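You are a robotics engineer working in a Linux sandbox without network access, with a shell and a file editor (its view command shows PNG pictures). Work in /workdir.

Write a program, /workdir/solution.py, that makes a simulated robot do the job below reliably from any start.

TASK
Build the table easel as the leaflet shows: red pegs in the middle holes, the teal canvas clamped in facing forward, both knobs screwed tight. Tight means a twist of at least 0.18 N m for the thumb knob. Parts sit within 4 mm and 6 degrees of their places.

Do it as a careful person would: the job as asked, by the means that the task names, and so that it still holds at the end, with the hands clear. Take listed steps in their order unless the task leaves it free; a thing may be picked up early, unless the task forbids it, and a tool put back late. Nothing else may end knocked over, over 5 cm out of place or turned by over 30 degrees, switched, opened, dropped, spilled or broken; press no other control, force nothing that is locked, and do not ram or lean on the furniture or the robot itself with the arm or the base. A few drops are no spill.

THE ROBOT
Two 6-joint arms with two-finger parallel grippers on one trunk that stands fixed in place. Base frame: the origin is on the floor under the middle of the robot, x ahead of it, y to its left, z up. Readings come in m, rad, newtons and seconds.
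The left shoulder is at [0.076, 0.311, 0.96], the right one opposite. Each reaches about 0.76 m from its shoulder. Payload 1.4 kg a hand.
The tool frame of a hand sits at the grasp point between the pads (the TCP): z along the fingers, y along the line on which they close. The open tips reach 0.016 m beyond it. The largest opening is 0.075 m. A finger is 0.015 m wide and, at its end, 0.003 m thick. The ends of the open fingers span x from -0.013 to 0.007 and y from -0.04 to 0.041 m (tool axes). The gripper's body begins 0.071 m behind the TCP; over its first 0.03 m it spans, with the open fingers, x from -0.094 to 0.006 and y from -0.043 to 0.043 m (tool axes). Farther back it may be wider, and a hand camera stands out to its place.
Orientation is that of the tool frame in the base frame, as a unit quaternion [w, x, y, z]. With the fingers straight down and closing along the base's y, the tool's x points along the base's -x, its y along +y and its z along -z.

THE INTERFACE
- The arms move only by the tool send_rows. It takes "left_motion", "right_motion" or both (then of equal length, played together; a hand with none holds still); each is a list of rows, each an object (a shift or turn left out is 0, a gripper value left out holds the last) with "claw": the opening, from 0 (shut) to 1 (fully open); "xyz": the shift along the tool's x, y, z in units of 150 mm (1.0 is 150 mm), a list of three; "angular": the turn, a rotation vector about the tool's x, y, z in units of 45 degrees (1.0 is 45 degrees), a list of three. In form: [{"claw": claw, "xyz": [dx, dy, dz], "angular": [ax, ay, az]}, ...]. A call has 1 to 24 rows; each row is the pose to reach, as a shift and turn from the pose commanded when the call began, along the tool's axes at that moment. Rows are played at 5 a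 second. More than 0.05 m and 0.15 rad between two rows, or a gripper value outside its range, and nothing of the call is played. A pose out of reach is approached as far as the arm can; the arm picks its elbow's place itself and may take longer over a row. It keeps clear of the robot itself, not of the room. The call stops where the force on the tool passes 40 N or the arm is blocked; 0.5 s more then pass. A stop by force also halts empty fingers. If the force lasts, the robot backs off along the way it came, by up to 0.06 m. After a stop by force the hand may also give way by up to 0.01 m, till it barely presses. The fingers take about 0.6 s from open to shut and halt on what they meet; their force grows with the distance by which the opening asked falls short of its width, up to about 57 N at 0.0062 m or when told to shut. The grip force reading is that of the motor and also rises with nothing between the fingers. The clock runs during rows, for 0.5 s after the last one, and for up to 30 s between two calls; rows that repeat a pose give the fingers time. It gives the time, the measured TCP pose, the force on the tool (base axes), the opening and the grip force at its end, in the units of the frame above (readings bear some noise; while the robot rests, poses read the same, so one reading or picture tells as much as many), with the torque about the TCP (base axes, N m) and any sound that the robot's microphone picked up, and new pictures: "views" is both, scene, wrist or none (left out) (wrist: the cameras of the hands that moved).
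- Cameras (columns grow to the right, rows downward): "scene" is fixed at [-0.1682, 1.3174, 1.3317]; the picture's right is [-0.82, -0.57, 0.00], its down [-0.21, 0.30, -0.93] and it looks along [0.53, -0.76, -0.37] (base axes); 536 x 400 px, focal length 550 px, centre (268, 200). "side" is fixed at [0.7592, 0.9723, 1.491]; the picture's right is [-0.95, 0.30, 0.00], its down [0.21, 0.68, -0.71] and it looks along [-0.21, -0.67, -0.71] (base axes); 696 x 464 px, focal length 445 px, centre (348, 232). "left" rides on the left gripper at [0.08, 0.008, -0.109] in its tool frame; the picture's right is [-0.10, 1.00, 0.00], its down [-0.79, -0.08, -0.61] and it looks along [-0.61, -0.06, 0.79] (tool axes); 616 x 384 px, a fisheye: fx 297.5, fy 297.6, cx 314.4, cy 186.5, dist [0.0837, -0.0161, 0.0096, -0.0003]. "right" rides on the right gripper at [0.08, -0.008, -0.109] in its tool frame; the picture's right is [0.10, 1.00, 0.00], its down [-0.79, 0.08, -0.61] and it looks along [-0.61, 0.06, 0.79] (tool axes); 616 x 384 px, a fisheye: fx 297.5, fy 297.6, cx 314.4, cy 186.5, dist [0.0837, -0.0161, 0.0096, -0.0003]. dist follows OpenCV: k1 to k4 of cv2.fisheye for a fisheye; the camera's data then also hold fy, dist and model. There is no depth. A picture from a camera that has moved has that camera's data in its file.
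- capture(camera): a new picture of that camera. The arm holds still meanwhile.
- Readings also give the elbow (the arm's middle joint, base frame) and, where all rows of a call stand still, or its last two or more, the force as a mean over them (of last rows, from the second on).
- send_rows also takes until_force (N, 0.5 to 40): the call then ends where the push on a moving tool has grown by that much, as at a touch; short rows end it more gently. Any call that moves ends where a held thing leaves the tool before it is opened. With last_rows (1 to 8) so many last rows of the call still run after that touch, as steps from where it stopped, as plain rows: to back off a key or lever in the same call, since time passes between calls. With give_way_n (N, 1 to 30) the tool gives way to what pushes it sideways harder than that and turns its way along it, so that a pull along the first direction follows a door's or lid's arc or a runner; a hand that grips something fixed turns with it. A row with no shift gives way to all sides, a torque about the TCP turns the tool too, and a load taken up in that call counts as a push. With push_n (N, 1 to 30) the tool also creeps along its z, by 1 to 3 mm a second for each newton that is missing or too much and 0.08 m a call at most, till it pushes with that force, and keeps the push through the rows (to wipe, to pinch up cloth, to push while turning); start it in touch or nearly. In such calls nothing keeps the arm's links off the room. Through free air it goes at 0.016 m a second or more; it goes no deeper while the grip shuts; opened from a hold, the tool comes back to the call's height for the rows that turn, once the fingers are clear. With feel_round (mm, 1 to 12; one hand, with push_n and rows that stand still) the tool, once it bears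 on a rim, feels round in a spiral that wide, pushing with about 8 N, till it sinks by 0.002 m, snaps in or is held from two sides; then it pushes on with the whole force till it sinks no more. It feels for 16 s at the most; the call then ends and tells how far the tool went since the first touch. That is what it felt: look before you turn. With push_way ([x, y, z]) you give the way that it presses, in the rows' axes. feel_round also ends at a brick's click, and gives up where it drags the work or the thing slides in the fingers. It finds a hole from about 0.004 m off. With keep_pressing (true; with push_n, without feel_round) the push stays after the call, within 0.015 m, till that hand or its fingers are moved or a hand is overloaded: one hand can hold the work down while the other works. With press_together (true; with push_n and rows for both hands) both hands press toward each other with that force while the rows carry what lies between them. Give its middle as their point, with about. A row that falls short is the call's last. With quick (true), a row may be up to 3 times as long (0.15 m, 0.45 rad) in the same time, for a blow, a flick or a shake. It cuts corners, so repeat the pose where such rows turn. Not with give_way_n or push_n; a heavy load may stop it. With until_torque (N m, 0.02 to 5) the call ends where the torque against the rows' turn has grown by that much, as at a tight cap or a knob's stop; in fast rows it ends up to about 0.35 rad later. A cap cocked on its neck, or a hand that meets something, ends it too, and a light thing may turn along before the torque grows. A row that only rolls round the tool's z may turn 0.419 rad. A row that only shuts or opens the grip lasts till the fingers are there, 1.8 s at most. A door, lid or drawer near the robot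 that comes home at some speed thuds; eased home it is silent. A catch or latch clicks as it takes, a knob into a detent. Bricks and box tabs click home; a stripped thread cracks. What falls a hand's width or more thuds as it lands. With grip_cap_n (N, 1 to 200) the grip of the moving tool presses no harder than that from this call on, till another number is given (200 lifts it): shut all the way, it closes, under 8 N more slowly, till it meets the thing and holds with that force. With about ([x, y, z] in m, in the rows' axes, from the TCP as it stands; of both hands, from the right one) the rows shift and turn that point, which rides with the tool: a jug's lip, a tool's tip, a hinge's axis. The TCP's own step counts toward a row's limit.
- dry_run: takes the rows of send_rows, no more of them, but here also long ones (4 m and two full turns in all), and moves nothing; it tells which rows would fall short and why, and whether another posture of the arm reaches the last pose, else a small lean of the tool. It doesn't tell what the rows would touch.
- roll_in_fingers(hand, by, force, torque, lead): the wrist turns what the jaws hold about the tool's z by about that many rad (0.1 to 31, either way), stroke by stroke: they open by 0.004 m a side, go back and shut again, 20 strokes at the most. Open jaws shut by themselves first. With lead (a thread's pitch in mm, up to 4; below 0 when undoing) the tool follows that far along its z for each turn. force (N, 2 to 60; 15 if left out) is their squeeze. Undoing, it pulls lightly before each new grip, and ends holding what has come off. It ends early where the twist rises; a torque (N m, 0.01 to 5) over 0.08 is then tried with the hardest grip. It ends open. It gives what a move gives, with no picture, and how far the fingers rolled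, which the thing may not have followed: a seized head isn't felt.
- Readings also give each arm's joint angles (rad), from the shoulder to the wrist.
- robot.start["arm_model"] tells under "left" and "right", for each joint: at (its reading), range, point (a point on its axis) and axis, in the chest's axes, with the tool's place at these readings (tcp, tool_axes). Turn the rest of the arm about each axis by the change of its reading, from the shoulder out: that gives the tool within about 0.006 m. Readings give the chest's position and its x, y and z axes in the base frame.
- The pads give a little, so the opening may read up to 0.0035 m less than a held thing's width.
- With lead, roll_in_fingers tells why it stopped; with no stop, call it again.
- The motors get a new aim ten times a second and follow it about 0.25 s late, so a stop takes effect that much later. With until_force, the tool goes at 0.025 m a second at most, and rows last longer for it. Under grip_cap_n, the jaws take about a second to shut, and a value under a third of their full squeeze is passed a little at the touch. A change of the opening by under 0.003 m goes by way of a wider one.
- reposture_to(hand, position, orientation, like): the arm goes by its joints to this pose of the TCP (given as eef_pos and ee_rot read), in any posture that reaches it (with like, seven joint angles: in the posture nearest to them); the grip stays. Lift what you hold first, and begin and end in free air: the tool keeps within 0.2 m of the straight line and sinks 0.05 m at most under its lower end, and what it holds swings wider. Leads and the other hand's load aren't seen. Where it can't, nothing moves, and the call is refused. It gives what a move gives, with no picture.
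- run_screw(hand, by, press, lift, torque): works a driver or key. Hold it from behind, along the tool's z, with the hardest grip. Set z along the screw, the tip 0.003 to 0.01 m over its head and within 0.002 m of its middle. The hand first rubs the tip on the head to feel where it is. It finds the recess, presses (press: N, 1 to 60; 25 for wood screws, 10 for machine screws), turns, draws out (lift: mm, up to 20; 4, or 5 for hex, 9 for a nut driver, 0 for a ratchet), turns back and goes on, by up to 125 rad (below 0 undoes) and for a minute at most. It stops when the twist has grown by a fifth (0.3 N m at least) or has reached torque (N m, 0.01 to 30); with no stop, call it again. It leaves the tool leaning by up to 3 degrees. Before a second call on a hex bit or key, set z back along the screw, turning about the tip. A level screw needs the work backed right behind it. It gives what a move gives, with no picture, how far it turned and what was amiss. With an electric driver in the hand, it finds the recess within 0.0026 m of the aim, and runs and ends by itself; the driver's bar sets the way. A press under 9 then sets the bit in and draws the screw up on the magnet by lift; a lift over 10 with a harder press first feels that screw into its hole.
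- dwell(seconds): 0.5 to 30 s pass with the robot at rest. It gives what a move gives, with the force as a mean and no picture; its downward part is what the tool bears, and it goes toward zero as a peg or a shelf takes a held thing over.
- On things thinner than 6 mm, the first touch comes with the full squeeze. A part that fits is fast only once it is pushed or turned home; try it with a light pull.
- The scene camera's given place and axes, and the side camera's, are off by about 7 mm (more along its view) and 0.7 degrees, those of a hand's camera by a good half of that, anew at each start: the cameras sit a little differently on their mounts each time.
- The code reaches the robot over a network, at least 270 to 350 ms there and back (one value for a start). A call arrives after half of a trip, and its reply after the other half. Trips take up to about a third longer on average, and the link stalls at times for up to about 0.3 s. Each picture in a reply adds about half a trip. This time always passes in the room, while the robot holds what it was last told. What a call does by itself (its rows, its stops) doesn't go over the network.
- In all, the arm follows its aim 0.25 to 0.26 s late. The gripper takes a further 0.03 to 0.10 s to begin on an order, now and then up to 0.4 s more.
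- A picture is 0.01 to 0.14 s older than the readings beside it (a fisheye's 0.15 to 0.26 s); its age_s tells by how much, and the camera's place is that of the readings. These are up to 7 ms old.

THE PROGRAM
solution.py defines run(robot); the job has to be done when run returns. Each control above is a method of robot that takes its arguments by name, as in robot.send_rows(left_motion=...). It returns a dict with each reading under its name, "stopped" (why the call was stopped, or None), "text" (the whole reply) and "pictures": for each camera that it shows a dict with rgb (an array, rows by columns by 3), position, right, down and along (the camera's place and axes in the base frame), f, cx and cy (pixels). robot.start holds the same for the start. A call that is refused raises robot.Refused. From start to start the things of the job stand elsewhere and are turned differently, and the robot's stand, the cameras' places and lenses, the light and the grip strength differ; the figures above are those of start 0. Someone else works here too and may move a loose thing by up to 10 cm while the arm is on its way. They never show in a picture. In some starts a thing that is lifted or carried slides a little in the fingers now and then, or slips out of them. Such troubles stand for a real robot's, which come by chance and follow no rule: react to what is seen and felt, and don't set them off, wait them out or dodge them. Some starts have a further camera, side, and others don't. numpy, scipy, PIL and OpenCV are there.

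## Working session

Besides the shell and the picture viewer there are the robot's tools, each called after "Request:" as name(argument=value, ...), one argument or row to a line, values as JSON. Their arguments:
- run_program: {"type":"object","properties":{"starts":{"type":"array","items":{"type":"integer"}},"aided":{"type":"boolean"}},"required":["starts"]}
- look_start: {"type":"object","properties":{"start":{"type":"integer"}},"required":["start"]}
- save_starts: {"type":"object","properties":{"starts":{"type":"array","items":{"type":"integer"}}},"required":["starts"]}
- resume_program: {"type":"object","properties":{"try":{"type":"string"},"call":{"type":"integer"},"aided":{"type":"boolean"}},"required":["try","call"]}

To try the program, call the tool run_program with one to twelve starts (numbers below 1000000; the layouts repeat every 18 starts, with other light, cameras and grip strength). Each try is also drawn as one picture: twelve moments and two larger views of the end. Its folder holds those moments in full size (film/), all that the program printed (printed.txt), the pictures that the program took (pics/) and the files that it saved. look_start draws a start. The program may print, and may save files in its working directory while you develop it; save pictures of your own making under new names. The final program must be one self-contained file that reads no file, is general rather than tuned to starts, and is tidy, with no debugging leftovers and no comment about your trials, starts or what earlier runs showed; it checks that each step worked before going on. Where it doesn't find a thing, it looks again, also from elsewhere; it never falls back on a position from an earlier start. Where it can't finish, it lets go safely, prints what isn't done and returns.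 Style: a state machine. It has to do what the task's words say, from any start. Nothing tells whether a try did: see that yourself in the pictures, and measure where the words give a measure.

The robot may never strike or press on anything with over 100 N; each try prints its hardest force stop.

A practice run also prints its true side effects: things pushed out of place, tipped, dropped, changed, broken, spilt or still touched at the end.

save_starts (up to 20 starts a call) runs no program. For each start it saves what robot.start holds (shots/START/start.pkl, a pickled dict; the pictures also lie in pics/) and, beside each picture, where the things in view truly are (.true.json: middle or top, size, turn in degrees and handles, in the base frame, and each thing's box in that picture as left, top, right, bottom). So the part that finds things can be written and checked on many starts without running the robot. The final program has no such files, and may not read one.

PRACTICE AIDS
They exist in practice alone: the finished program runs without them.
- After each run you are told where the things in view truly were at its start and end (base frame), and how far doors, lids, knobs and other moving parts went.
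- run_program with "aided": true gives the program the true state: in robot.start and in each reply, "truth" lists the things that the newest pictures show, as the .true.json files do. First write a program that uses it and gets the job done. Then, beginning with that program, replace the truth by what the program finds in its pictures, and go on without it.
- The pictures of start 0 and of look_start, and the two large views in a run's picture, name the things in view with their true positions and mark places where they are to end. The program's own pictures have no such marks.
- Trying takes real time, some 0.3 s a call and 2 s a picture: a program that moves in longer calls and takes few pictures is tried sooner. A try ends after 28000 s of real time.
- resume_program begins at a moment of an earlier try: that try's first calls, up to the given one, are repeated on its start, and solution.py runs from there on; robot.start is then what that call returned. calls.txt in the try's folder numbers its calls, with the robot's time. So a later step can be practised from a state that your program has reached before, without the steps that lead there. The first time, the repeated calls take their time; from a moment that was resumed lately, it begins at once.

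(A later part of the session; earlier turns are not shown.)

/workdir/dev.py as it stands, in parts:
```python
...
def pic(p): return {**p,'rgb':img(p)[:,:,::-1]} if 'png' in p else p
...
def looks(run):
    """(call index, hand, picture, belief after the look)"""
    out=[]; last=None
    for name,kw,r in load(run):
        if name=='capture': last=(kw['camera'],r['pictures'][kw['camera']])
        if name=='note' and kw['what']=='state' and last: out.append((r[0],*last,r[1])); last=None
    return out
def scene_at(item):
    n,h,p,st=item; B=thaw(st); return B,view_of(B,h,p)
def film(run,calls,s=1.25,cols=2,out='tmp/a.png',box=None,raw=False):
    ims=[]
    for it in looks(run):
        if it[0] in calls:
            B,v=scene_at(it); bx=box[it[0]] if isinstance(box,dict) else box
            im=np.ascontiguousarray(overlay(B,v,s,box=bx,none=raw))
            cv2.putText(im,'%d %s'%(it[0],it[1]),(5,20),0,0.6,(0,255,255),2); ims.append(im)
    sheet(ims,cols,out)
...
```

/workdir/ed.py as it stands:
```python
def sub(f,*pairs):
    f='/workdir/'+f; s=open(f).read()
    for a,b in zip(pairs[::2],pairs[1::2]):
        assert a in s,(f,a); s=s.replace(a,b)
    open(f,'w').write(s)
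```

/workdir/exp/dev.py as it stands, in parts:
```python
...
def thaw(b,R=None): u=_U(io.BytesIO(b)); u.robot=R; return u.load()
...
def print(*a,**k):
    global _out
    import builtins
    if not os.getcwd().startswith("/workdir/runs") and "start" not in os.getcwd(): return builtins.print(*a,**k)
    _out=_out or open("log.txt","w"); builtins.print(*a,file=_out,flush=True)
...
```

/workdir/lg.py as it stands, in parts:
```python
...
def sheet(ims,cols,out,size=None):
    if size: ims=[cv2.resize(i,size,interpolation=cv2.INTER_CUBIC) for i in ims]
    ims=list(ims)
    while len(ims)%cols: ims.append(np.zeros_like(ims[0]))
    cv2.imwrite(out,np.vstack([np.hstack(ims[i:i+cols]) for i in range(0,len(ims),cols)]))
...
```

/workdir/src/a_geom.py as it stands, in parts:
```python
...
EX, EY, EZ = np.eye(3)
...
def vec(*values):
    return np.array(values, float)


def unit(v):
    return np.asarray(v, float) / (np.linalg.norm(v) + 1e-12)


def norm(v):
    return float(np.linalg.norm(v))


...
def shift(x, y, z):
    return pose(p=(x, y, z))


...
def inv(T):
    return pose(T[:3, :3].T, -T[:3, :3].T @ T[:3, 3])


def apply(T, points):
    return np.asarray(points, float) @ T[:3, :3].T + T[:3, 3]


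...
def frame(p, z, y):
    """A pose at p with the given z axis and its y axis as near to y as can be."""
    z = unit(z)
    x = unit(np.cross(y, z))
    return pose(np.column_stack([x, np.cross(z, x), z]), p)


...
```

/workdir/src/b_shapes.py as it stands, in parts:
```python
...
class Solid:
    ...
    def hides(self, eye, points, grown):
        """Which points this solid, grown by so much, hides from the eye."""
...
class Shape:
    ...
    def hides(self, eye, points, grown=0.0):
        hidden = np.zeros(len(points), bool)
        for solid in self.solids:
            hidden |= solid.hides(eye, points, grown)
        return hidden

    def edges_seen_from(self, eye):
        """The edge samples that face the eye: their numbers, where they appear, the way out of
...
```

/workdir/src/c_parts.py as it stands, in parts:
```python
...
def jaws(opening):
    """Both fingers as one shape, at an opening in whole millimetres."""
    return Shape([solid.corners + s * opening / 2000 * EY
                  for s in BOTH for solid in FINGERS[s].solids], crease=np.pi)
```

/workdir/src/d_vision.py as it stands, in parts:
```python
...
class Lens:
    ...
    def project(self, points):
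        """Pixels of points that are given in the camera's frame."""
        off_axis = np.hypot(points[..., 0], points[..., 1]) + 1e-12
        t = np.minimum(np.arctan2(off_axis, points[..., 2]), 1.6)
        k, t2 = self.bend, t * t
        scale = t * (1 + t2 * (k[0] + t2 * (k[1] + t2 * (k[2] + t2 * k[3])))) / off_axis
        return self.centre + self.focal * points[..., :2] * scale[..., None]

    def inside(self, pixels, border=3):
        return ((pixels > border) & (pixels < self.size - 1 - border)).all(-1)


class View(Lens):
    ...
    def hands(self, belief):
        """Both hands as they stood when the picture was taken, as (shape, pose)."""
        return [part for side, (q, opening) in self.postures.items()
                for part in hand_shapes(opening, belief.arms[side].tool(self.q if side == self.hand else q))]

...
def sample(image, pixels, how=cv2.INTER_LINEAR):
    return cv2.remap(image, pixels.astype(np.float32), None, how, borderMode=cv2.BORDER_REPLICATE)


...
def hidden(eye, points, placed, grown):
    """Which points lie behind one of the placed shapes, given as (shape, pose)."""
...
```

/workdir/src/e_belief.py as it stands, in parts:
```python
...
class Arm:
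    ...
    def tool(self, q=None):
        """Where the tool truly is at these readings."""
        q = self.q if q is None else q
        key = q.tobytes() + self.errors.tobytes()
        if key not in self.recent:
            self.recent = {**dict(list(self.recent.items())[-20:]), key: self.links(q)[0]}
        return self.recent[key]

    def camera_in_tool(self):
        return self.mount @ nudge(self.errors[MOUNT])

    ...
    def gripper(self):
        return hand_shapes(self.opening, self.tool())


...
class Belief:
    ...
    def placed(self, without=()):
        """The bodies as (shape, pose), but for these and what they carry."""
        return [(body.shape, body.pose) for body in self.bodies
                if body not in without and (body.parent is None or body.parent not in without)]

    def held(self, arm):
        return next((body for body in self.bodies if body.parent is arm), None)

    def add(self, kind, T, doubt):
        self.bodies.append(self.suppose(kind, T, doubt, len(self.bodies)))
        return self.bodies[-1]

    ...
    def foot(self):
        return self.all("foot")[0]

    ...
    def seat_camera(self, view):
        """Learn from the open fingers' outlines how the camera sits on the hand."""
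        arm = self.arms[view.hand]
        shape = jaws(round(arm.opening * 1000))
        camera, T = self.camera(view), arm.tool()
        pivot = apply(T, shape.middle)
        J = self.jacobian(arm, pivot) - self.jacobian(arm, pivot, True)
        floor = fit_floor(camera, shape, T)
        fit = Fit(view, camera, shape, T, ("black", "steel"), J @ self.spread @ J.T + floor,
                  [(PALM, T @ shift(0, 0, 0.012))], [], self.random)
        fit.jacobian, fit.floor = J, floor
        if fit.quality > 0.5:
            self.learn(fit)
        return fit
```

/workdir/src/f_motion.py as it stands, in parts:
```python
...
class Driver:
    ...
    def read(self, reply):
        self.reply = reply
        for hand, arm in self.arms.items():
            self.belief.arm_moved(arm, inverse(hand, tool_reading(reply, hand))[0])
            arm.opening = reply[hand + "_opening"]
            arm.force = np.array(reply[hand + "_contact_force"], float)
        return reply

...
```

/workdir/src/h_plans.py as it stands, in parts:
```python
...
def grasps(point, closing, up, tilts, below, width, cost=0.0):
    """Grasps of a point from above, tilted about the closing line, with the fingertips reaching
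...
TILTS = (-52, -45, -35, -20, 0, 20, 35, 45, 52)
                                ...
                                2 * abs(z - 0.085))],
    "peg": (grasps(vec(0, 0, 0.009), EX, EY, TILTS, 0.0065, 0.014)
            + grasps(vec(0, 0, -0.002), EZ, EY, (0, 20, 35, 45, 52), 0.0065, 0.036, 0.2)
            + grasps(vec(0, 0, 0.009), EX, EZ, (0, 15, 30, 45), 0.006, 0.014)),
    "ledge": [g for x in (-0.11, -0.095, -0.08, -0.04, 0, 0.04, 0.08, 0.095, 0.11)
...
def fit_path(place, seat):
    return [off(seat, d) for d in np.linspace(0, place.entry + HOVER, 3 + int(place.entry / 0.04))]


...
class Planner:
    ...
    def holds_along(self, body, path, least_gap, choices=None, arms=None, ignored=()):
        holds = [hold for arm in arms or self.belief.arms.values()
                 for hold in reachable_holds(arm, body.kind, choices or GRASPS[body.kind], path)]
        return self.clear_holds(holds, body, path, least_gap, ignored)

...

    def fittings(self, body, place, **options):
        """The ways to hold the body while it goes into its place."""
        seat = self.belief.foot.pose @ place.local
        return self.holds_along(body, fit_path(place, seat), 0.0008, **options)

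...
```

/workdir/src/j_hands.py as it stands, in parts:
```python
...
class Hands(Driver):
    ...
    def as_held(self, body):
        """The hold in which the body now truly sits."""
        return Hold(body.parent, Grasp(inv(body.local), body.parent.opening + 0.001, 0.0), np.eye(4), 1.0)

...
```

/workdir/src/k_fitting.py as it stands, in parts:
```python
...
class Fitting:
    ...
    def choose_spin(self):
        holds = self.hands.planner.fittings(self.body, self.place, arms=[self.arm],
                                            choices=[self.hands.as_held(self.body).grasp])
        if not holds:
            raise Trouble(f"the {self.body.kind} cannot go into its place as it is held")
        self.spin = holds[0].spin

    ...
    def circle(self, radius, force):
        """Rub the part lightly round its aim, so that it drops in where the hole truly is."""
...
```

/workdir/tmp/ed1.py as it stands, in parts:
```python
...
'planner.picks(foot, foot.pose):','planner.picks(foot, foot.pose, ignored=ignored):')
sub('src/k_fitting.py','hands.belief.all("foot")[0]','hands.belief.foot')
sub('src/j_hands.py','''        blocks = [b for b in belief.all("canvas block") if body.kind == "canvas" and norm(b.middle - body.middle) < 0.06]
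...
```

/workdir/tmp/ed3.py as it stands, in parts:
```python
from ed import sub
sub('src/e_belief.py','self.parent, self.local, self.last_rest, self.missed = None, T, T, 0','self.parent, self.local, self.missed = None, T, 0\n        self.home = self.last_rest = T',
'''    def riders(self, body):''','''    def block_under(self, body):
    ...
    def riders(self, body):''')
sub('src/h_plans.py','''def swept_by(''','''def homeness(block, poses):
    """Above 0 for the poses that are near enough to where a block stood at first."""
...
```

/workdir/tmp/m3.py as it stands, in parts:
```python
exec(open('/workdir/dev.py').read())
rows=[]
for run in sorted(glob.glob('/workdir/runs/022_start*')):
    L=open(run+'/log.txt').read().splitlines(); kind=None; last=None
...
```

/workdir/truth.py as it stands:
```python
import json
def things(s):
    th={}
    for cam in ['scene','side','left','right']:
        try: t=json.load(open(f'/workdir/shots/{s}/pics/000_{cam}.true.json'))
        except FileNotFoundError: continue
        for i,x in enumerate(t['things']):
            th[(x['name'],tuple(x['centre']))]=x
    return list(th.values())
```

```bash
cd /workdir && sed -n 95,222p src/d_vision.py; cat tmp/dryA.out tmp/dryB.out
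```

```text
def sample(image, pixels, how=cv2.INTER_LINEAR):
    return cv2.remap(image, pixels.astype(np.float32), None, how, borderMode=cv2.BORDER_REPLICATE)


def camera_pose(picture):
    u, _, vt = np.linalg.svd(np.column_stack([picture[k] for k in ("right", "down", "along")]))
    return pose(u @ vt, picture["position"])


def hidden(eye, points, placed, grown):
    """Which points lie behind one of the placed shapes, given as (shape, pose)."""
    result = np.zeros(len(points), bool)
    rays = points - eye
    lengths = (rays ** 2).sum(1)
    for shape, T in placed:
        toward = apply(T, shape.middle) - eye
        nearest = np.clip(rays @ toward / lengths, 0, 1)[:, None] * rays - toward
        near = np.flatnonzero(((nearest ** 2).sum(1) < (shape.radius + grown) ** 2) & ~result)
        if len(near):
            back = inv(T)
            result[near] = shape.hides(apply(back, eye), apply(back, points[near]), grown)
    return result


# ---------------------------------------------------------------- fitting a shape to a picture's edges

class Outline:
    """The edges of a placed shape that a camera should see, as short search lines."""

    def __init__(self, view, camera, shape, T, pivot, others, alike):
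        to_camera, eye = inv(camera) @ T, camera[:3, 3]
        k, points, outward, contour = shape.edges_seen_from(apply(inv(T), eye))
        seen = apply(to_camera, points)
        pixels = view.project(seen)
        run = (view.project(seen + 1e-5 * shape.tangents[k] @ to_camera[:3, :3].T) - pixels) / 1e-5
        length = np.linalg.norm(run, axis=1) * shape.spacing[k]
        spacing = np.clip(length.sum() / 260, 2.0, 7.0)
        use = np.flatnonzero(shape.lots[k] < length / spacing)
        use = use[~shape.hides(apply(inv(T), eye), shape.points[k[use]], -0.0003)]
        self.whole = len(use)
        use = use[view.inside(pixels[use]) & (seen[use, 2] > 0.015)]
        use = use[~hidden(eye, apply(T, points[use]), others, 0.0015)]
        k, seen, self.pixels, run = k[use], seen[use], pixels[use], run[use]
        points, outward = apply(T, points[use]), outward[use] @ T[:3, :3].T
        normals = run[:, ::-1] * vec(-1, 1) / (np.linalg.norm(run, axis=1, keepdims=True) + 1e-9)
        slope = np.stack([((view.project(seen + 1e-5 * e) - self.pixels) * normals).sum(1)
                          for e in camera[:3, :3]], 1) / 1e-5
        sign = np.where((slope * outward).sum(1) < 0, -1.0, 1.0)[:, None]
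        self.normals, slope = normals * sign, slope * sign
        self.jacobian = np.hstack([slope, np.cross(points - pivot, slope)])
        beyond = eye + 6 * (points + 0.002 * outward - eye)
        self.contour, self.rim = contour[use], shape.rim[k]
        self.free = self.contour & ~hidden(eye, beyond, alike + [(shape, T)], 0.0)
        self.weight = np.where(self.free | self.rim, 1.0, 0.4) * np.minimum(spacing / 4, 1)
        self.scale = np.median(np.linalg.norm(slope, axis=1)) if len(use) else 1.0

    def search(self, view, reach, colours):
        inner = np.where(self.contour | self.rim, 1.0, 0.6)
        self.offsets, self.scores = view.edge_peaks(self.pixels, self.normals, reach, colours,
                                                    inner, self.free * 1.0)

    def agreement(self, motions, blur):
        """For each motion, line and edge found there, how well the moved line meets that edge."""
        misses = (motions @ self.jacobian.T)[..., None] - self.offsets
        return self.scores * np.exp(-0.5 * np.minimum((misses / blur) ** 2, 30))

    def best_motion(self, start, spread, blurs, random):
        """The likeliest small motion of the shape and its precision; the shape is expected at
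        the motion start, with this covariance."""
        prior = np.linalg.inv(spread)

        def worth(motions, blur):
            fit = np.log(0.1 + self.agreement(motions, blur).sum(2)) @ self.weight
            return 0.5 * fit - 0.5 * (((motions - start) @ prior) * (motions - start)).sum(1)

        motions = np.zeros((1, 6))
        if blurs[0] > 1.5:
            draws = random.standard_normal((500, 6)) * random.uniform(0.3, 1.5, (500, 1))
            motions = np.vstack([motions, start + draws @ np.linalg.cholesky(spread).T])
            motions = motions[np.argsort(-worth(motions, blurs[0]))[:10]]
        J = self.jacobian
        for blur in blurs:
            share = self.agreement(motions, blur)
            share *= self.weight[:, None] / (0.1 + share.sum(2, keepdims=True)) / blur ** 2
            precision = (J.T * share.sum(2)[:, None]) @ J
            pull = (share * self.offsets).sum(2) @ J + prior @ start
            motions = np.linalg.solve(precision + prior, pull[..., None])[..., 0]
        best = np.argmax(worth(motions, blurs[-1]))
        return motions[best], precision[best]


GOOD_FIT, FAIR_FIT, NO_FIT = 0.62, 0.47, 0.27


class Fit:
    """A shape's pose fitted to one picture. motion is how far it went from the expected pose
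    (a shift of the pivot and a turn); quality is the share of its outline that was found."""

    def __init__(self, view, camera, shape, T, colours, spread, others, alike, random):
        self.pivot = pivot = apply(T, shape.middle)
        self.motion, self.precision = np.zeros(6), np.zeros((6, 6))
        self.quality = self.evidence = self.lines = self.share = 0.0
        doubt = None
        for _ in range(4):
            step = shift(*(pivot + self.motion[:3])) @ pose(rotation(self.motion[3:])) @ shift(*-pivot)
            outline = Outline(view, camera, shape, step @ T, pivot + self.motion[:3], others, alike)
            if len(outline.pixels) < 8:
                self.quality = self.evidence = self.lines = self.share = 0.0
                return
            J = outline.jacobian
            if doubt is None:
                doubt = np.percentile(np.sqrt(((J @ spread) * J).sum(1)), 80)
            finest = max(0.7, 0.0002 * outline.scale)
            outline.search(view, int(np.clip(2.5 * doubt + 2.5, 3, 45)), colours)
            blurs = np.geomspace(np.clip(doubt / 2.5, 1.5 * finest, 7), finest, 6)
            motion, self.precision = outline.best_motion(-self.motion, spread, blurs, random)
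            self.motion = self.motion + motion
            found = np.minimum(2 * outline.agreement(motion[None], 1.3 * finest)[0].max(1), 1)
            firm = outline.weight * np.where(outline.free | outline.rim, 1.0, 0.4)
            self.quality, self.evidence = found @ firm / firm.sum(), found @ firm
            self.lines, self.share = firm.sum(), len(found) / outline.whole
            doubt = np.percentile(np.abs(J @ motion), 90) / 6
            if doubt < 0.25:
                return

    @property
    def good(self):
        return self.quality > GOOD_FIT and self.evidence > 6
```

```bash
cd /workdir && export OMP_NUM_THREADS=1 OPENBLAS_NUM_THREADS=1; cat > tmp/m4.py <<'E'
exec(open('/workdir/dev.py').read())
rows=[]; ims=[]
for run in sorted(glob.glob('/workdir/runs/022_start*'))[:8]:
    seen=set()
    for it in looks(run):
        B=thaw(it[3]); a=B.arms[it[1]]; o=[x for x in B.arms.values() if x is not a][0]; held=B.held(o)
        if not held or held.kind in seen: continue
        T=o.tool(); C=a.tool()@a.camera_in_tool(); tip=apply(T,vec(0,0,0.01)); c=apply(inv(C),tip)
        if norm(c)>0.22 or c[2]<0.05 or not a.lens.inside(a.lens.project(c),40): continue
        d=unit(apply(inv(T),C[:3,3])-vec(0,0,0.01))
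        if abs(d[1])<0.6: continue
        B,v=scene_at(it); a=B.arms[it[1]]; o=[x for x in B.arms.values() if x is not a][0]
        if hidden(C[:3,3],apply(T,vec(0,np.sign(d[1])*(o.opening/2+0.003),0.014))[None],B.placed()+a.gripper(),0.001)[0]: continue
        seen.add(held.kind)
        eye=C[:3,3]; P=apply(T,vec(0,np.sign(d[1])*o.opening/2,0.008)); dist=norm(P-eye); px=240; size=0.04
        F=frame(eye,P-eye,T[:3,2]); u=(np.arange(px)-px/2+.5)/px*size
        G=np.dstack([*np.meshgrid(u,u),np.full((px,px),dist)])
        im=sample(np.array(pic(it[2])['rgb'],np.float32),v.project(apply(inv(C)@F,G)),cv2.INTER_LANCZOS4); im=np.ascontiguousarray((255*(im[:,:,::-1]/255).clip(0,1)**0.6).astype(np.uint8))
        for sh,TT,col in ((jaws(round(o.opening*1000)+1),T,(255,255,0)),(held.shape,held.pose,(0,255,255))):
            kk,Q,_,_=sh.edges_seen_from(apply(inv(TT),eye)); Q=Q[~sh.hides(apply(inv(TT),eye),sh.points[kk],-0.0003)]; Q=apply(inv(F)@TT,Q)
            for x,y in Q[:,:2]/Q[:,2:]*dist/size*px+px/2: cv2.circle(im,(int(x),int(y)),1,col,-1)
        cv2.putText(im,'%s %d %s d%.0f'%(run[-3:],it[0],held.kind,dist*1e3),(3,12),0,0.4,(0,255,255)); ims.append(im)
print(len(ims)); sheet(ims[:24],6,'tmp/a.png')
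E
python3 tmp/m4.py; cat tmp/dryA.out tmp/dryB.out
```

```text
15
```

View /workdir/tmp/a.png

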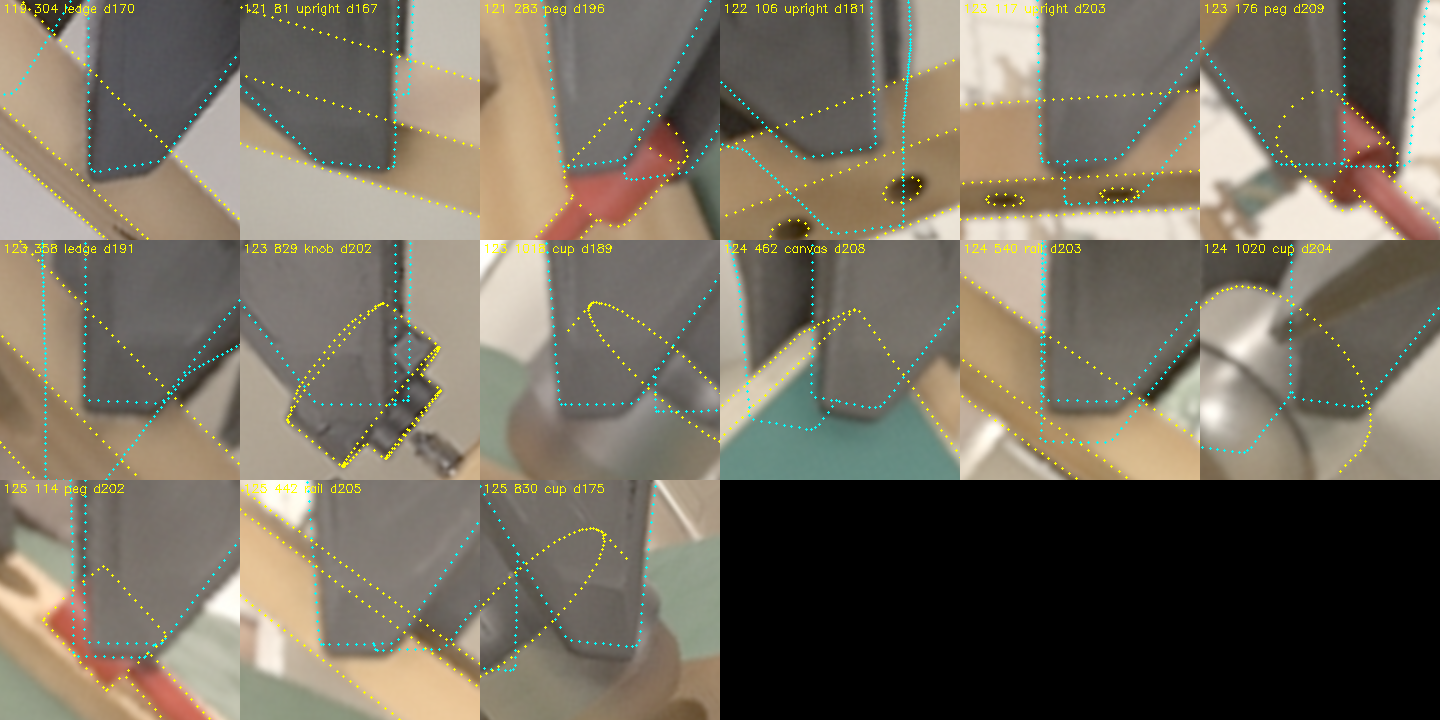

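```bash
cd /workdir; ps aux | grep dry.py | head; cat tmp/dryA.out tmp/dryB.out; tail -5 tmp/dry0.txt tmp/dry9.txt; cat src/l_screwing.py
```

```text
agent    15503  0.0  0.0   4320  2672 ?        S    07:00   0:00 grep dry.py
from k_fitting import *

# ---------------------------------------------------------------- screwing a knob on

ROLLS = rad(np.arange(0, 720, 6))
KNOB_WIDTH, KNOB_OPENING, PITCH = 0.0275, 0.042, 0.001
TWIST = 0.25
SHORTEST_STROKE = rad(45)


class Stroke:
    """A turn of the hand about a knob's axis, clockwise from the first angle to the last."""

    def __init__(self, arm, tool, first, last):
        self.arm, self.tool, self.first, self.last = arm, tool, first, last
        self.length = last - first
        self.worth = min(self.length, 3.2) * (1 - 2.5 * norm(apply(tool, WRIST_IN_TOOL)[:2]))

    def tool_at(self, angle):
        return turn(EZ, -angle) @ self.tool

    def angle_now(self, axis):
        middle = (self.first + self.last) / 2
        return middle + wrap(-yaw_of(inv(axis) @ self.arm.tool() @ inv(self.tool)) - middle)

    def postures(self, axis, first, last):
        angles = np.linspace(first, last, 3 + int(abs(last - first) / 0.15))
        return self.arm.solve(np.array([axis @ self.tool_at(a) for a in angles]))[0]


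def longest_stroke(room, axes, tool):
    """The longest turn that the arm can make with this tool pose on a knob at each of these poses."""
    spins, good = np.array([turn(EZ, -a) for a in ROLLS[:len(ROLLS) // 2]]), True
    for axis in axes:
        Q, spare = room.arm.solve(axis @ spins @ tool)
        good = good & (spare > 0.08)
        if good.any():
            good[good] = room.gaps(Q[good]) > 0.003
    runs, count = ndimage.label(np.tile(good, 2))
    run = ROLLS[runs == 1 + np.argmax(np.bincount(runs)[1:])] if count else np.zeros(1)
    return Stroke(room.arm, tool, run[0], run[-1])


class Screwing(Fitting):
    """Sets a knob on its stud and turns it, stroke by stroke, until it is tight."""

    stroke = None

    def stroke_with(self, arm, tool, depths):
        room = Room(arm, KNOB_OPENING, self.belief.placed([self.body]))
        return longest_stroke(room, [self.axis_at(depth) for depth in depths], tool)

    def best_stroke(self):
        return max((self.stroke_with(arm, grasp.T, (0.036, 0.006, 0.0))
                    for arm in self.hands.arms.values() for grasp in GRASPS["knob"]),
                   key=lambda stroke: stroke.worth)

    def choose_spin(self):
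        self.stroke = self.stroke_with(self.arm, inv(self.body.local), (self.place.entry + HOVER, 0.004))
        if self.stroke.length < rad(20):
            raise Trouble("the knob cannot be turned on its stud as it is held")
        self.spin = turn(EZ, -self.stroke.first)

    def clear_stroke(self):
        """Keep the watching arm out of the turning hand's way."""
        Q = self.stroke.postures(self.axis_at(self.depth()), self.stroke.first, self.stroke.last)
        if Room(self.arm, KNOB_OPENING, [], other=self.hands.other(self.arm)).gaps(Q).min() < 0.015:
            self.hands.park(self.hands.other(self.arm))
            self.watcher = None

    def install(self):
        """Set the held knob on its stud and give it a first turn, so that the thread takes."""
        self.approach()
        self.enter()
        self.advance(0.002, 0.6, 0.003, 2)
        self.clear_stroke()
        self.turn_knob(self.depth(), 0.12)
        self.release()

    def turn_knob(self, depth, speed):
        """One stroke with the knob in the jaws. Tells how far it went and whether the twist ended it."""
        stroke, axis = self.stroke, self.axis_at(depth - 0.0015)
        first, stopped = stroke.angle_now(axis), False
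        try:
            self.hands.follow(self.arm, stroke.postures(axis, first, stroke.last), speed, until_torque=TWIST)
        except Stopped as stop:
            if "torque" not in str(stop):
                raise
            stopped = True
        return stroke.angle_now(axis) - first, stopped

    def tighten(self):
        """Turn the knob on its stud until it rests on the rail and twice resists the full twist."""
        hands, knob, way = self.hands, self.body, self.axes()[:, 2]
        self.stroke = stroke = self.best_stroke()
        if stroke.length < SHORTEST_STROKE:
            raise Unsuited("no hand has room to turn the knob")
        self.arm = arm = stroke.arm
        print("  stroke", arm.hand, np.degrees([stroke.first, stroke.last, np.arccos(-stroke.tool[2, 2])]))  #D
        self.clear_stroke()
        hands.go(arm, self.axis_at(self.depth() + 0.03) @ stroke.tool_at(stroke.first), opening=KNOB_OPENING)
        self.see_knob()
        hands.hover(arm, self.axis_at(self.depth() + 0.012) @ stroke.tool_at(stroke.first))
        stops = 0
        for count in range(int(12 * 2 * np.pi / stroke.length)):
            if count % 3 == 0 or stops:
                self.see_knob()
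            depth = self.depth()
            hands.close_on(knob, arm, inv(knob.pose) @ self.axis_at(depth) @ stroke.tool_at(stroke.first), KNOB_WIDTH)
            try:
                turned_by, stopped = self.turn_knob(depth, 0.14 if depth > 0.0015 else 0.09)
            finally:
                hands.relax(arm)
                hands.jaws_to(arm, KNOB_OPENING)
            knob.local = off(knob.local, -min(turned_by / (2 * np.pi) * PITCH, max(depth, 0)))
            self.belief.loosen(knob, (0, 0, 0.0003, 0, 0, 0), knob.pose)
            self.belief.loosen(self.foot, BUMPED * (2 if stopped else 0.5))
            print("  turned %.0f" % np.degrees(turned_by), stopped, "depth %.1f" % (depth * 1e3), tr(hands.robot.last, "knob"))  #D
            stops = stops + 1 if stopped else 0
            if stops > 1 and turned_by < rad(40) or stops > 3:
                break
            axis = self.axis_at(self.depth())
            hands.follow(arm, stroke.postures(axis, stroke.angle_now(axis), stroke.first), 0.2)
        self.see_knob()
        hands.line(arm, moved(arm.tool(), 0.035 * way))
        if stops < 2:
            raise Trouble("the knob turns on and on without getting tight")
        if self.depth() > 0.002:
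            raise Trouble(f"the knob sticks {self.depth() * 1000:.0f} mm above the rail")

    def see_knob(self):
        fit = self.hands.look(self.arm, self.body)
        if fit.lines > 10 and fit.quality < NO_FIT:
            self.hands.lose(self.body, "is not on its stud")tail: option used in invalid context -- 5
```

```bash
cd /workdir && cat > tmp/e1.py <<'E'
from ed import sub
sub('src/e_belief.py','''        """Learn from the open fingers' outlines how the camera sits on the hand."""
        arm = self.arms[view.hand]
        shape = jaws(round(arm.opening * 1000))
        camera, T = self.camera(view), arm.tool()
''','''        """Learn from the open fingers' outlines how the camera sits on the hand. Seen from
        behind, the rounded fingertips look a little short."""
        arm = self.arms[view.hand]
        shape = jaws(round(arm.opening * 1000))
        camera, T = self.camera(view), arm.tool() @ shift(0, 0, -0.0018)
''')
sub('src/h_plans.py','''grasps(vec(0, 0, 0.009), EX, EY, TILTS, 0.0065, 0.014)
            + grasps(vec(0, 0, -0.002), EZ, EY, (0, 20, 35, 45, 52), 0.0065, 0.036, 0.2)
            + grasps(vec(0, 0, 0.009), EX, EZ, (0, 15, 30, 45), 0.006, 0.014)),''','''grasps(vec(0, 0, 0.0095), EX, EY, TILTS, 0.0055, 0.014)
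            + grasps(vec(0, 0, -0.002), EZ, EY, (0, 20, 35, 45, 52), 0.0055, 0.036, 0.2)
            + grasps(vec(0, 0, 0.009), EX, EZ, (0, 15, 30, 45), 0.0055, 0.014)),''')
sub('src/h_plans.py','''    def fittings(self, body, place, **options):
        """The ways to hold the body while it goes into its place."""
        seat = self.belief.foot.pose @ place.local
        return self.holds_along(body, fit_path(place, seat), 0.0008, **options)''','''    def fittings(self, body, place, least_gap=0.0008, **options):
        """The ways to hold the body while it goes into its place."""
        seat = self.belief.foot.pose @ place.local
        return self.holds_along(body, fit_path(place, seat), least_gap, **options)''')
sub('src/k_fitting.py','''        holds = self.hands.planner.fittings(self.body, self.place, arms=[self.arm],
                                            choices=[self.hands.as_held(self.body).grasp])''','''        holds = self.hands.planner.fittings(self.body, self.place, -0.0012, arms=[self.arm],
                                            choices=[self.hands.as_held(self.body).grasp])''')
E
PYTHONPATH=$PYTHONPATH:/workdir python3 tmp/e1.py; sed -n 60,152p src/b_shapes.py
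```

```text
    radius = radius * 2 / (1 + np.cos(np.pi / sides))
    return np.column_stack([x + radius * np.cos(a), y + radius * np.sin(a), np.full(sides, z)])


def turned(*profile):
    """A solid of revolution about z from (radius, z) pairs."""
    return np.vstack([circle(r, z) for r, z in profile])


def oblong(width, depth, z, x=0.0, y=0.0):
    return np.array([(x + a * width / 2, y + b * depth / 2, z)
                     for a, b in ((-1, -1), (1, -1), (1, 1), (-1, 1))])


class Shape:
    """Convex solids, plus the rims of holes as (outline, normal of the face that they lie in).
    Edges below the level plain_above do not show in pictures."""

    def __init__(self, solids, rims=(), crease=rad(25), plain_above=-1.0):
        self.rims, self.plain_above = rims, plain_above
        self.solids = [Solid(corners) for corners in solids]
        self.corners = np.vstack([s.corners for s in self.solids])
        self.middle = (self.corners.min(0) + self.corners.max(0)) / 2
        self.radius = np.linalg.norm(self.corners - self.middle, axis=1).max()
        lines = [(a, b, n1, n2, n1 @ n2 < np.cos(crease), False)
                 for s in self.solids for a, b, n1, n2 in s.edges]
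        for outline, normal in rims:
            lines += [(a, b, normal, unit(outline.mean(0) - (a + b) / 2), True, True)
                      for a, b in zip(outline, np.roll(outline, -1, 0))]
        rows = []
        for a, b, n1, n2, sharp, rim in lines:
            n = max(1, int(round(norm(b - a) / EDGE_STEP)))
            for s in (np.arange(n) + 0.5) / n:
                rows.append(np.r_[a + s * (b - a), unit(b - a), n1, n2, sharp, rim, norm(b - a) / n])
        rows = np.array(rows)
        self.outer = np.ones(len(rows), bool)
        for face, other in ((rows[:, 6:9], rows[:, 9:12]), (rows[:, 9:12], rows[:, 6:9])):
            inward = face * (face * other).sum(1, keepdims=True) - other
            inward /= np.linalg.norm(inward, axis=1, keepdims=True) + 1e-9
            self.outer &= self.depth(rows[:, 0:3] + 2e-5 * face + 3e-4 * inward) > 0
        self.outer |= rows[:, 13] > 0
        rows = rows[self.outer]
        self.points, self.tangents = rows[:, 0:3], rows[:, 3:6]
        self.normals = rows[:, 6:9], rows[:, 9:12]
        self.sharp, self.rim, self.spacing = rows[:, 12] > 0, rows[:, 13] > 0, rows[:, 14]
        self.lots = np.arange(len(rows)) * 0.6180339887 % 1.0
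        self.probes = np.vstack([self.corners, self.points[~self.rim][::3]])
        self.half = self.corners.max(0) - self.middle

    def depth(self, points):
        return np.min([s.depth(points) for s in self.solids], axis=0)

    def gap(self, points, most):
        """How far the points lie outside the shape, up to most."""
        gaps = np.full(points.shape[:-1], most)
        near = (np.abs(points - self.middle) < self.half + most).all(-1)
        if near.any():
            gaps[near] = np.minimum(self.depth(points[near]), most)
        return gaps

    def hides(self, eye, points, grown=0.0):
        hidden = np.zeros(len(points), bool)
        for solid in self.solids:
            hidden |= solid.hides(eye, points, grown)
        return hidden

    def edges_seen_from(self, eye):
        """The edge samples that face the eye: their numbers, where they appear, the way out of
        the solid there, and whether they lie on its contour."""
        first, second = self.normals
        a, b = (((eye - self.points) * n).sum(1, keepdims=True) for n in self.normals)
        contour = ((a > 0) != (b > 0))[:, 0] & ~self.rim
        k = np.flatnonzero((contour | self.sharp & (a > 0)[:, 0]) & (self.points[:, 2] > self.plain_above))
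        first, second, a, b = first[k], second[k], a[k], b[k]
        outward = np.where(((a > 0) != (b > 0)), first * np.abs(b) + second * np.abs(a), first + second)
        outward /= np.linalg.norm(outward, axis=1, keepdims=True)
        return k, self.points[k], np.where(self.rim[k, None], second, outward), contour[k]


def shape_gap(moving, poses, still, T, most):
    """The gap, up to most, between a shape at each of many poses and another shape at T."""
    gaps = np.full(len(poses), most)
    poses = inv(T) @ poses
    R, p = poses[:, :3, :3], poses[:, :3, 3]
    offset = R @ moving.middle + p - still.middle
    near = (np.abs(offset) < still.half + np.abs(R) @ moving.half + most).all(1)
    near &= (np.abs(offset[:, None] @ R)[:, 0] < moving.half + still.half @ np.abs(R) + most).all(1)
    near = np.flatnonzero(near)
    for first in range(0, len(near), 32):
        k = near[first:first + 32]
        gaps[k] = np.minimum(still.gap(moving.probes @ R[k].transpose(0, 2, 1) + p[k, None], most).min(1),
                             moving.gap((still.probes - p[k, None]) @ R[k], most).min(1))
    return gaps
```

```bash
cd /workdir && awk '/== FETCH peg/,/== FETCH ledge/' runs/022_start128/log.txt | cut -c1-200 | head -150
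```

```text
== FETCH peg 2 call 266 t 736 cpu 166
  fetch peg 0.86 False
  take peg 0.99 right 2 skew 0 [ 421.5 -182.1  747.0]
  look r 270 lea 0.38/8 can 0.88/63 can 0.81/74 peg 1.00/86 peg 0.93/21 kno 0.87/39
  look r 272 lea 0.45/5 can 0.91/48 can 0.84/65 peg 0.99/110 peg 0.97/7 kno 0.92/27
  grip miss [  -1.6   -0.1    0.9    0.0   -0.3    0.1]
  opening 12.5
  look r 276 lea 0.49/11 can 0.91/57 can 0.82/78 peg 1.00/104 peg 0.79/6 kno 0.88/38
  in hand change [   0.2   -0.3   -0.2   -0.7    0.0    0.0]
  look r 278 can 0.76/37 can 0.84/43 rai 0.98/92 peg 0.93/56 peg 0.88/25 peg 0.79/6 kno 0.67/16
  look r 284 can 0.89/42 can 0.84/45 rai 0.83/96 peg 0.86/24 peg 0.82/21 kno 0.78/22
== CHOOSE peg 2 call 284 t 788 cpu 174
== FETCH peg 2 call 284 t 788 cpu 174
  fetch peg 0.86 False
  take peg 1.19 left 34 skew 0 
  look l 288 can 0.69/40 can 0.81/41 rai 0.99/78 peg 0.91/56 peg 0.82/28 peg 0.80/21 kno 0.74/20
  look l 290 can 0.56/35 can 0.79/39 rai 0.98/103 peg 0.86/57 peg 0.79/27 peg 0.91/17 kno 0.74/14
  grip miss [  -3.0    0.9   -0.1   -0.1   -0.3    0.0]
  opening 12.7
  look l 296 can 0.71/39 can 0.79/39 rai 0.97/82 peg 0.88/56 peg 0.80/27 peg 0.77/6 kno 0.73/17
  in hand change [   0.2    0.9    0.1   -0.9    0.0    0.0]
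== FIT peg 2 call 296 t 820 cpu 178
  look l 298 foo 0.85/145 lea 0.80/82 led 0.94/41 upr 0.93/156 upr 0.90/28 can 0.80/34 can 0.70/53 peg 0.92/6
  look r 301 foo 0.89/94 lea 0.40/11 led 0.73/75 upr 0.89/102 upr 0.71/161 cla 0.64/109 cup 0.96/28 peg 0.93/23
  look l 303 foo 0.87/133 lea 0.80/84 led 0.92/36 upr 0.87/137 upr 0.92/23 can 0.82/33 can 0.57/37 peg 0.83/7
  look r 304 foo 0.90/92 lea 0.27/10 led 0.75/75 upr 0.92/101 upr 0.72/161 cla 0.64/112 cup 0.94/28 peg 0.90/23
lined [   2.6    1.5    5.7   -0.1    0.1    0.1] bias [   3.1    1.7    4.8   -7.2   -1.0   -1.1]
  look l 306 foo 0.88/139 lea 0.84/83 led 0.92/36 upr 0.85/137 upr 0.91/23 can 0.78/32 can 0.64/45 peg 0.82/8
  look r 307 foo 0.90/91 lea 0.30/10 led 0.75/72 upr 0.94/101 upr 0.69/161 cla 0.66/112 cup 0.93/28 peg 0.93/22
lined [   1.2   -0.6    4.9    0.1   -0.1    0.1] bias [   2.9    1.3    4.8   -5.0   -0.3   -1.4]
 in [  -1.0    1.0   17.3    0.2   -0.1    0.1]
 adv 13.3 [  -0.4    0.7   12.8    0.5    0.1   -0.1]
 adv 10.0 [  -0.9    1.7    8.0    0.6   -0.2   -0.2]
  look l 311 foo 0.87/124 lea 0.75/86 led 0.98/33 upr 0.88/138 upr 0.90/19 can 0.74/20 can 0.59/41 peg 0.88/8
  look r 312 foo 0.90/91 lea 0.27/10 led 0.76/69 upr 0.96/101 upr 0.72/155 cla 0.64/111 cup 0.96/28 peg 0.94/12
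seen [  -0.3    0.4    8.1    0.5   -0.6   -0.3] [([0.58, -0.092, 0.747], 128.0, 90), ([0.552, 0.204, 0.829], -78.0, 80)]
  entered peg 0 [  -0.4    0.4]
 adv 3.1 [  -0.8    0.9    5.3   -0.4    0.2   -0.2]
 adv 0.3 [  -0.6    0.7    4.8   -1.0    0.3    0.1]
 adv -0.2 [  -0.6    0.6    4.7   -1.2    0.3    0.1]
 adv -0.3 [  -0.2    0.0    5.0   -0.9    0.1    0.3]
  look l 317 foo 0.87/127 lea 0.84/84 led 0.98/32 upr 0.87/139 upr 0.81/19 can 0.78/20 can 0.52/34 peg 0.84/8
  look r 318 foo 0.91/88 lea 0.31/8 led 0.77/69 upr 0.96/100 upr 0.73/152 cla 0.65/112 cup 0.96/28 peg 0.94/10
seen [   0.5   -1.0    5.1   -1.0   -0.3    0.4] [([0.58, -0.092, 0.747], 128.0, 90), ([0.554, 0.202, 0.828], -77.0, 78)]
 adv 0.1 [   0.6   -0.7    5.1   -1.0    0.1    0.5]
 adv 0.1 [   0.8   -0.8    5.1   -0.9   -0.1    0.4]
 adv 0.1 [  -0.2    0.2    4.2   -0.8    0.1    0.4]
  look l 322 foo 0.87/129 lea 0.78/84 led 0.98/33 upr 0.88/138 upr 0.77/19 can 0.80/19 can 0.53/34 peg 0.87/7
  look r 323 foo 0.90/89 lea 0.23/8 led 0.77/69 upr 0.95/97 upr 0.73/150 cla 0.68/113 cup 0.98/28 peg 0.91/10
seen [   0.7   -0.9    5.1   -0.8   -0.1    0.5] [([0.58, -0.092, 0.747], 128.0, 90), ([0.555, 0.202, 0.828], -77.0, 78)]
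 adv 0.1 [  -0.2    2.3    0.5    0.1   -0.2    0.0]
 adv -3.0 [   0.2    3.6   -4.6    0.7   -0.3   -0.2]
  look l 326 foo 0.79/130 lea 0.78/87 led 0.99/30 upr 0.90/139 upr 0.84/20 can 0.82/17 can 0.56/39 peg 0.76/8
  look r 327 foo 0.92/96 led 0.74/67 upr 0.90/82 upr 0.67/152 cla 0.68/113 cup 0.96/28 peg 0.91/10
seen [   1.3   -0.4    4.9    1.6    1.3    0.3] [([0.58, -0.092, 0.747], 128.0, 90), ([0.565, 0.205, 0.829], -78.0, 79)]
  look l 331 foo 0.92/94 lea 0.80/95 led 0.97/39 upr 0.85/139 upr 0.89/72 can 0.81/13 can 0.73/37 peg 0.89/14
  look r 332 foo 0.90/97 lea 0.56/8 led 0.72/109 upr 0.85/81 upr 0.70/157 cla 0.67/114 cup 0.95/28 peg 0.83/21
released [   0.4   -1.6    5.6    0.9   -0.2    0.3] [([0.58, -0.092, 0.747], 128.0, 90), ([0.565, 0.205, 0.828], -79.0, 82)] [([0.582, 0.156, 0.769], -90.0, 0)]
== CHOOSE peg 2 call 332 t 891 cpu 188
== CHECK peg 2 call 332 t 891 cpu 188
  misplacement peg [   0.7   -0.8    5.1] 0.9
  look l 334 foo 0.67/53 lea 0.58/44 upr 0.92/95 upr 0.59/88 cla 0.36/82 peg 0.62/20
  look r 337 foo 0.81/109 lea 0.66/58 upr 0.80/66 upr 0.87/156 rai 0.92/30 peg 0.96/14
  misplacement peg [   0.3   -0.9    5.0] 3.8
  look l 341 foo 0.69/123 lea 0.65/116 led 0.97/40 upr 0.77/84 upr 0.93/103 can 0.81/5 can 0.68/54 peg 0.68/13
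  look l 343 foo 0.72/126 lea 0.71/120 led 0.96/30 upr 0.76/87 upr 0.97/102 can 0.64/57 peg 0.74/14
  grip miss [   2.0    0.4    0.7   -0.0    0.1    0.1]
  opening 12.5
  look r 350 foo 0.86/125 lea 0.73/46 upr 0.75/113 upr 0.73/131 cup 0.84/11 peg 0.23/5
  look l 351 foo 0.74/133 lea 0.67/122 led 0.98/29 upr 0.80/100 upr 0.97/41 can 0.53/44 peg 0.51/4
  look r 352 foo 0.86/124 lea 0.71/46 upr 0.76/113 upr 0.73/131 cup 0.85/11 peg 0.40/5
seen [   0.9   -0.5    4.1    5.3    3.0    0.0] [([0.58, -0.092, 0.747], 128.0, 90), ([0.566, 0.205, 0.828], -78.0, 82)]
 adv -0.9 [  -0.1    2.7   -3.3    0.6    0.4    0.1]
  look l 354 foo 0.78/124 lea 0.70/125 led 1.00/22 upr 0.77/102 upr 1.00/33 can 0.52/55
  look r 355 foo 0.88/124 lea 0.69/44 upr 0.71/108 upr 0.71/131 cup 0.75/11
seen [   0.5    0.6   -0.6    0.5    0.8    0.2] [([0.58, -0.092, 0.747], 128.0, 90), ([0.574, 0.205, 0.828], -76.0, 77)]
  look l 359 foo 0.84/76 lea 0.76/138 led 0.98/26 upr 0.80/109 upr 0.96/123 can 0.84/14 can 0.69/56 peg 0.79/7
  look r 360 foo 0.87/124 lea 0.73/43 upr 0.76/109 upr 0.74/132 cup 0.83/11 peg 0.87/10
released [   0.6   -1.1    0.2    0.4    0.1    0.2] [([0.58, -0.092, 0.747], 128.0, 90), ([0.573, 0.205, 0.827], -81.0, 82)] [([0.585, 0.156, 0.769], -90.0, 0)]
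== CHOOSE peg 2 call 360 t 960 cpu 198
== CHECK peg 2 call 360 t 960 cpu 198
  misplacement peg [   0.3   -0.9   -0.4] 0.4
  misplacement peg [   0.3   -0.9   -0.4] 0.4
== CHOOSE peg 2 call 360 t 960 cpu 198
== SWEEP peg 3 call 360 t 960 cpu 198
  far []
== CHOOSE peg 3 call 360 t 960 cpu 198
== FETCH peg 3 call 360 t 960 cpu 198
  fetch peg 0.84 False
  take peg 0.96 right 13 skew 0 [ 439.8 -149.4  747.0]
  look r 363 foo 0.72/91 upr 0.61/50 upr 0.65/59 can 0.87/114 can 0.72/70 cla 0.37/13 rai 0.52/25 peg 0.91/49 peg 0.95/32
  look r 365 foo 0.80/64 upr 0.60/40 upr 0.69/55 can 0.89/116 can 0.69/40 cla 0.50/8 rai 0.87/69 peg 0.95/72 peg 0.96/27
  grip miss [  -2.0   -1.6   -0.7    0.1   -0.4   -0.1]
  opening 12.8
  look r 371 foo 0.73/92 upr 0.62/45 upr 0.65/56 can 0.90/118 can 0.66/48 cla 0.42/13 rai 0.79/58 peg 0.87/62 peg 0.82/18
  in hand change [  -0.2    0.1   -0.1    0.0    0.2   -0.0]
  look r 373 foo 0.86/59 lea 0.92/32 upr 0.78/103 upr 0.73/88 can 0.88/46 can 0.87/30 rai 0.70/118 peg 0.80/18
  look r 379 foo 0.81/72 lea 0.95/33 upr 0.76/106 upr 0.75/87 can 0.96/49 can 0.89/30 rai 0.88/112 peg 0.94/32
== CHOOSE peg 3 call 379 t 1011 cpu 204
== FETCH peg 3 call 379 t 1011 cpu 204
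  fetch peg 0.85 False
  take peg 1.17 left 34 skew 0 
  look l 384 can 0.87/46 can 0.72/35 rai 0.87/83 peg 0.85/55 peg 0.69/19
   cand peg 0.84 0.63 19 [ 442.1 -145.0  747.0] -156.0
   cand peg 0.84 0.26 24 [ 443.7 -148.7  747.0] 24.0
  look l 386 can 0.80/41 can 0.68/33 rai 0.92/91 peg 0.86/56 peg 0.72/18 kno 0.80/12
   cand peg 0.81 0.61 17 [ 441.9 -145.1  747.0] -156.0
   cand peg 0.81 0.22 23 [ 443.5 -148.8  747.0] 24.0
  grip miss [  -3.7   -1.1    0.4    0.2   -0.6   -0.1]
  opening 12.7
  look l 392 can 0.82/40 can 0.67/32 rai 1.00/68 peg 0.85/57 peg 0.67/5 kno 0.71/26
  in hand change [   0.2    1.5   -0.3   -0.3   -0.0    0.0]
== FIT peg 3 call 392 t 1046 cpu 208
  look l 394 foo 0.87/124 lea 0.75/164 upr 0.52/12 upr 0.90/146 can 0.89/73 can 0.68/46 rai 0.91/12 peg 0.79/6 peg 0.99/12
  look r 396 foo 0.79/73 lea 0.57/79 upr 0.71/71 upr 0.70/47 can 0.99/95 can 0.81/93 cla 0.30/13 peg 0.62/17
  look l 398 foo 0.91/126 lea 0.72/156 upr 0.74/11 upr 0.90/145 can 0.89/76 can 0.78/27 rai 0.84/4 peg 0.85/6 peg 0.93/12
  look r 399 foo 0.76/74 lea 0.62/79 upr 0.72/69 upr 0.71/30 can 0.99/98 can 0.81/92 cla 0.30/17 peg 0.64/16
lined [  -0.2    2.0    7.1    0.1    0.1    0.0] bias [   2.2    0.1    7.6   -9.5    0.8   -2.6]
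  look l 401 foo 0.88/128 lea 0.73/154 upr 0.77/9 upr 0.89/143 can 0.89/76 can 0.75/25 peg 0.85/6 peg 0.89/12
  look r 402 foo 0.78/75 lea 0.66/77 upr 0.86/64 upr 0.72/23 can 0.99/98 can 0.81/91 cla 0.28/19 peg 0.65/16
lined [   5.0   -8.1    4.6   -0.1    0.1   -0.1] bias [   2.1   -2.3    9.0   -7.9    0.7   -1.9]
  look l 404 foo 0.89/127 lea 0.72/156 upr 0.89/10 upr 0.90/144 can 0.88/74 can 0.74/29 peg 0.83/6 peg 0.89/12
  look r 405 foo 0.76/75 lea 0.68/78 upr 0.87/68 upr 0.67/28 can 0.99/98 can 0.81/91 cla 0.27/20 peg 0.62/16
lined [   0.3   -6.2    6.1   -0.4    0.0   -0.5] bias [   1.8   -3.9    7.0   -6.9   -0.1   -1.1]
 in [  -1.0    3.2   16.9    0.2    0.1    0.1]
 adv 12.9 [  -1.2    3.3   16.6   -0.4   -0.5   -0.4]
 adv 12.6 [  -1.1    2.8   16.5   -0.2   -0.5   -0.3]
 ring 1.5 [   2.9    1.6   13.7    0.7   -0.2    0.7]
 adv 10.0 [   0.9    3.2    7.1    0.7    0.6    0.3]
  look l 411 foo 0.91/115 lea 0.72/144 upr 0.83/33 upr 0.88/146 can 0.81/72 can 0.75/52 peg 0.78/6 peg 0.96/13
  look r 412 foo 0.78/75 lea 0.66/70 upr 0.84/55 upr 0.62/43 can 1.00/96 can 0.81/89 cla 0.28/23 peg 0.59/8
seen [   0.4    0.9    6.9    0.9    0.3    0.2] [([0.569, 0.105, 0.851], -95.0, 79), ([0.573, 0.205, 0.827], -81.0, 82)]
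  entered peg 0 [   0.8    0.9]
 adv 1.9 [  -1.0    4.2    0.8    0.3    0.1    0.3]
 adv -3.0 [  -0.9    4.6   -0.6   -0.5   -0.5   -0.3]
  look l 415 foo 0.92/146 lea 0.70/141 upr 0.81/39 upr 0.88/146 can 0.77/65 can 0.72/61 peg 0.98/4 peg 1.00/13
  look r 416 foo 0.76/76 lea 0.68/69 upr 0.85/53 upr 0.72/52 can 0.98/96 can 0.80/88 cla 0.29/23 peg 0.77/5
seen [   0.4   -0.4    0.4   -0.6   -0.7   -0.5] [([0.575, 0.105, 0.853], -96.0, 77), ([0.573, 0.205, 0.827], -81.0, 82)]
  look l 420 foo 0.77/130 lea 0.69/127 led 0.94/10 upr 0.61/48 upr 0.87/145 can 0.83/59 can 0.56/5 rai 0.93/12 cup 0.97/15 peg 0.12/8 peg 0.93/11
  look r 421 foo 0.76/76 lea 0.69/74 upr 0.71/61 upr 0.73/30 can 0.98/97 can 0.80/87 cla 0.29/25 peg 0.20/11
released [   0.0   -0.0    0.2    0.0   -0.0   -0.5] [([0.574, 0.106, 0.847], -94.0, 81), ([0.573, 0.205, 0.827], -81.0, 82)] [([0.585, 0.156, 0.769], -90.0, 0)]
== CHOOSE peg 3 call 421 t 1104 cpu 218
== CHECK peg 3 call 421 t 1104 cpu 218
  look l 423 foo 0.91/77 upr 0.51/132 upr 0.68/93 cla 0.80/83 peg 0.95/15 peg 0.80/14
  look r 425 foo 0.79/100 lea 0.73/91 led 0.79/101 upr 0.66/152 upr 0.90/104 cla 0.33/63 peg 0.91/18 peg 0.88/6
  misplacement peg [  -0.4   20.3    3.2] 2.4
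  look l 429 foo 0.92/81 lea 0.86/123 upr 0.73/130 upr 0.90/118 can 0.94/53 can 0.76/67 peg 0.91/13 peg 0.92/10
  look l 431 foo 0.90/72 lea 0.90/110 upr 0.73/130 upr 0.91/122 can 0.91/54 can 0.77/72 peg 0.90/14 peg 0.89/12
  grip miss [  -0.1   -0.9    0.2    0.1   -0.3    0.0]
  opening 12.6
```

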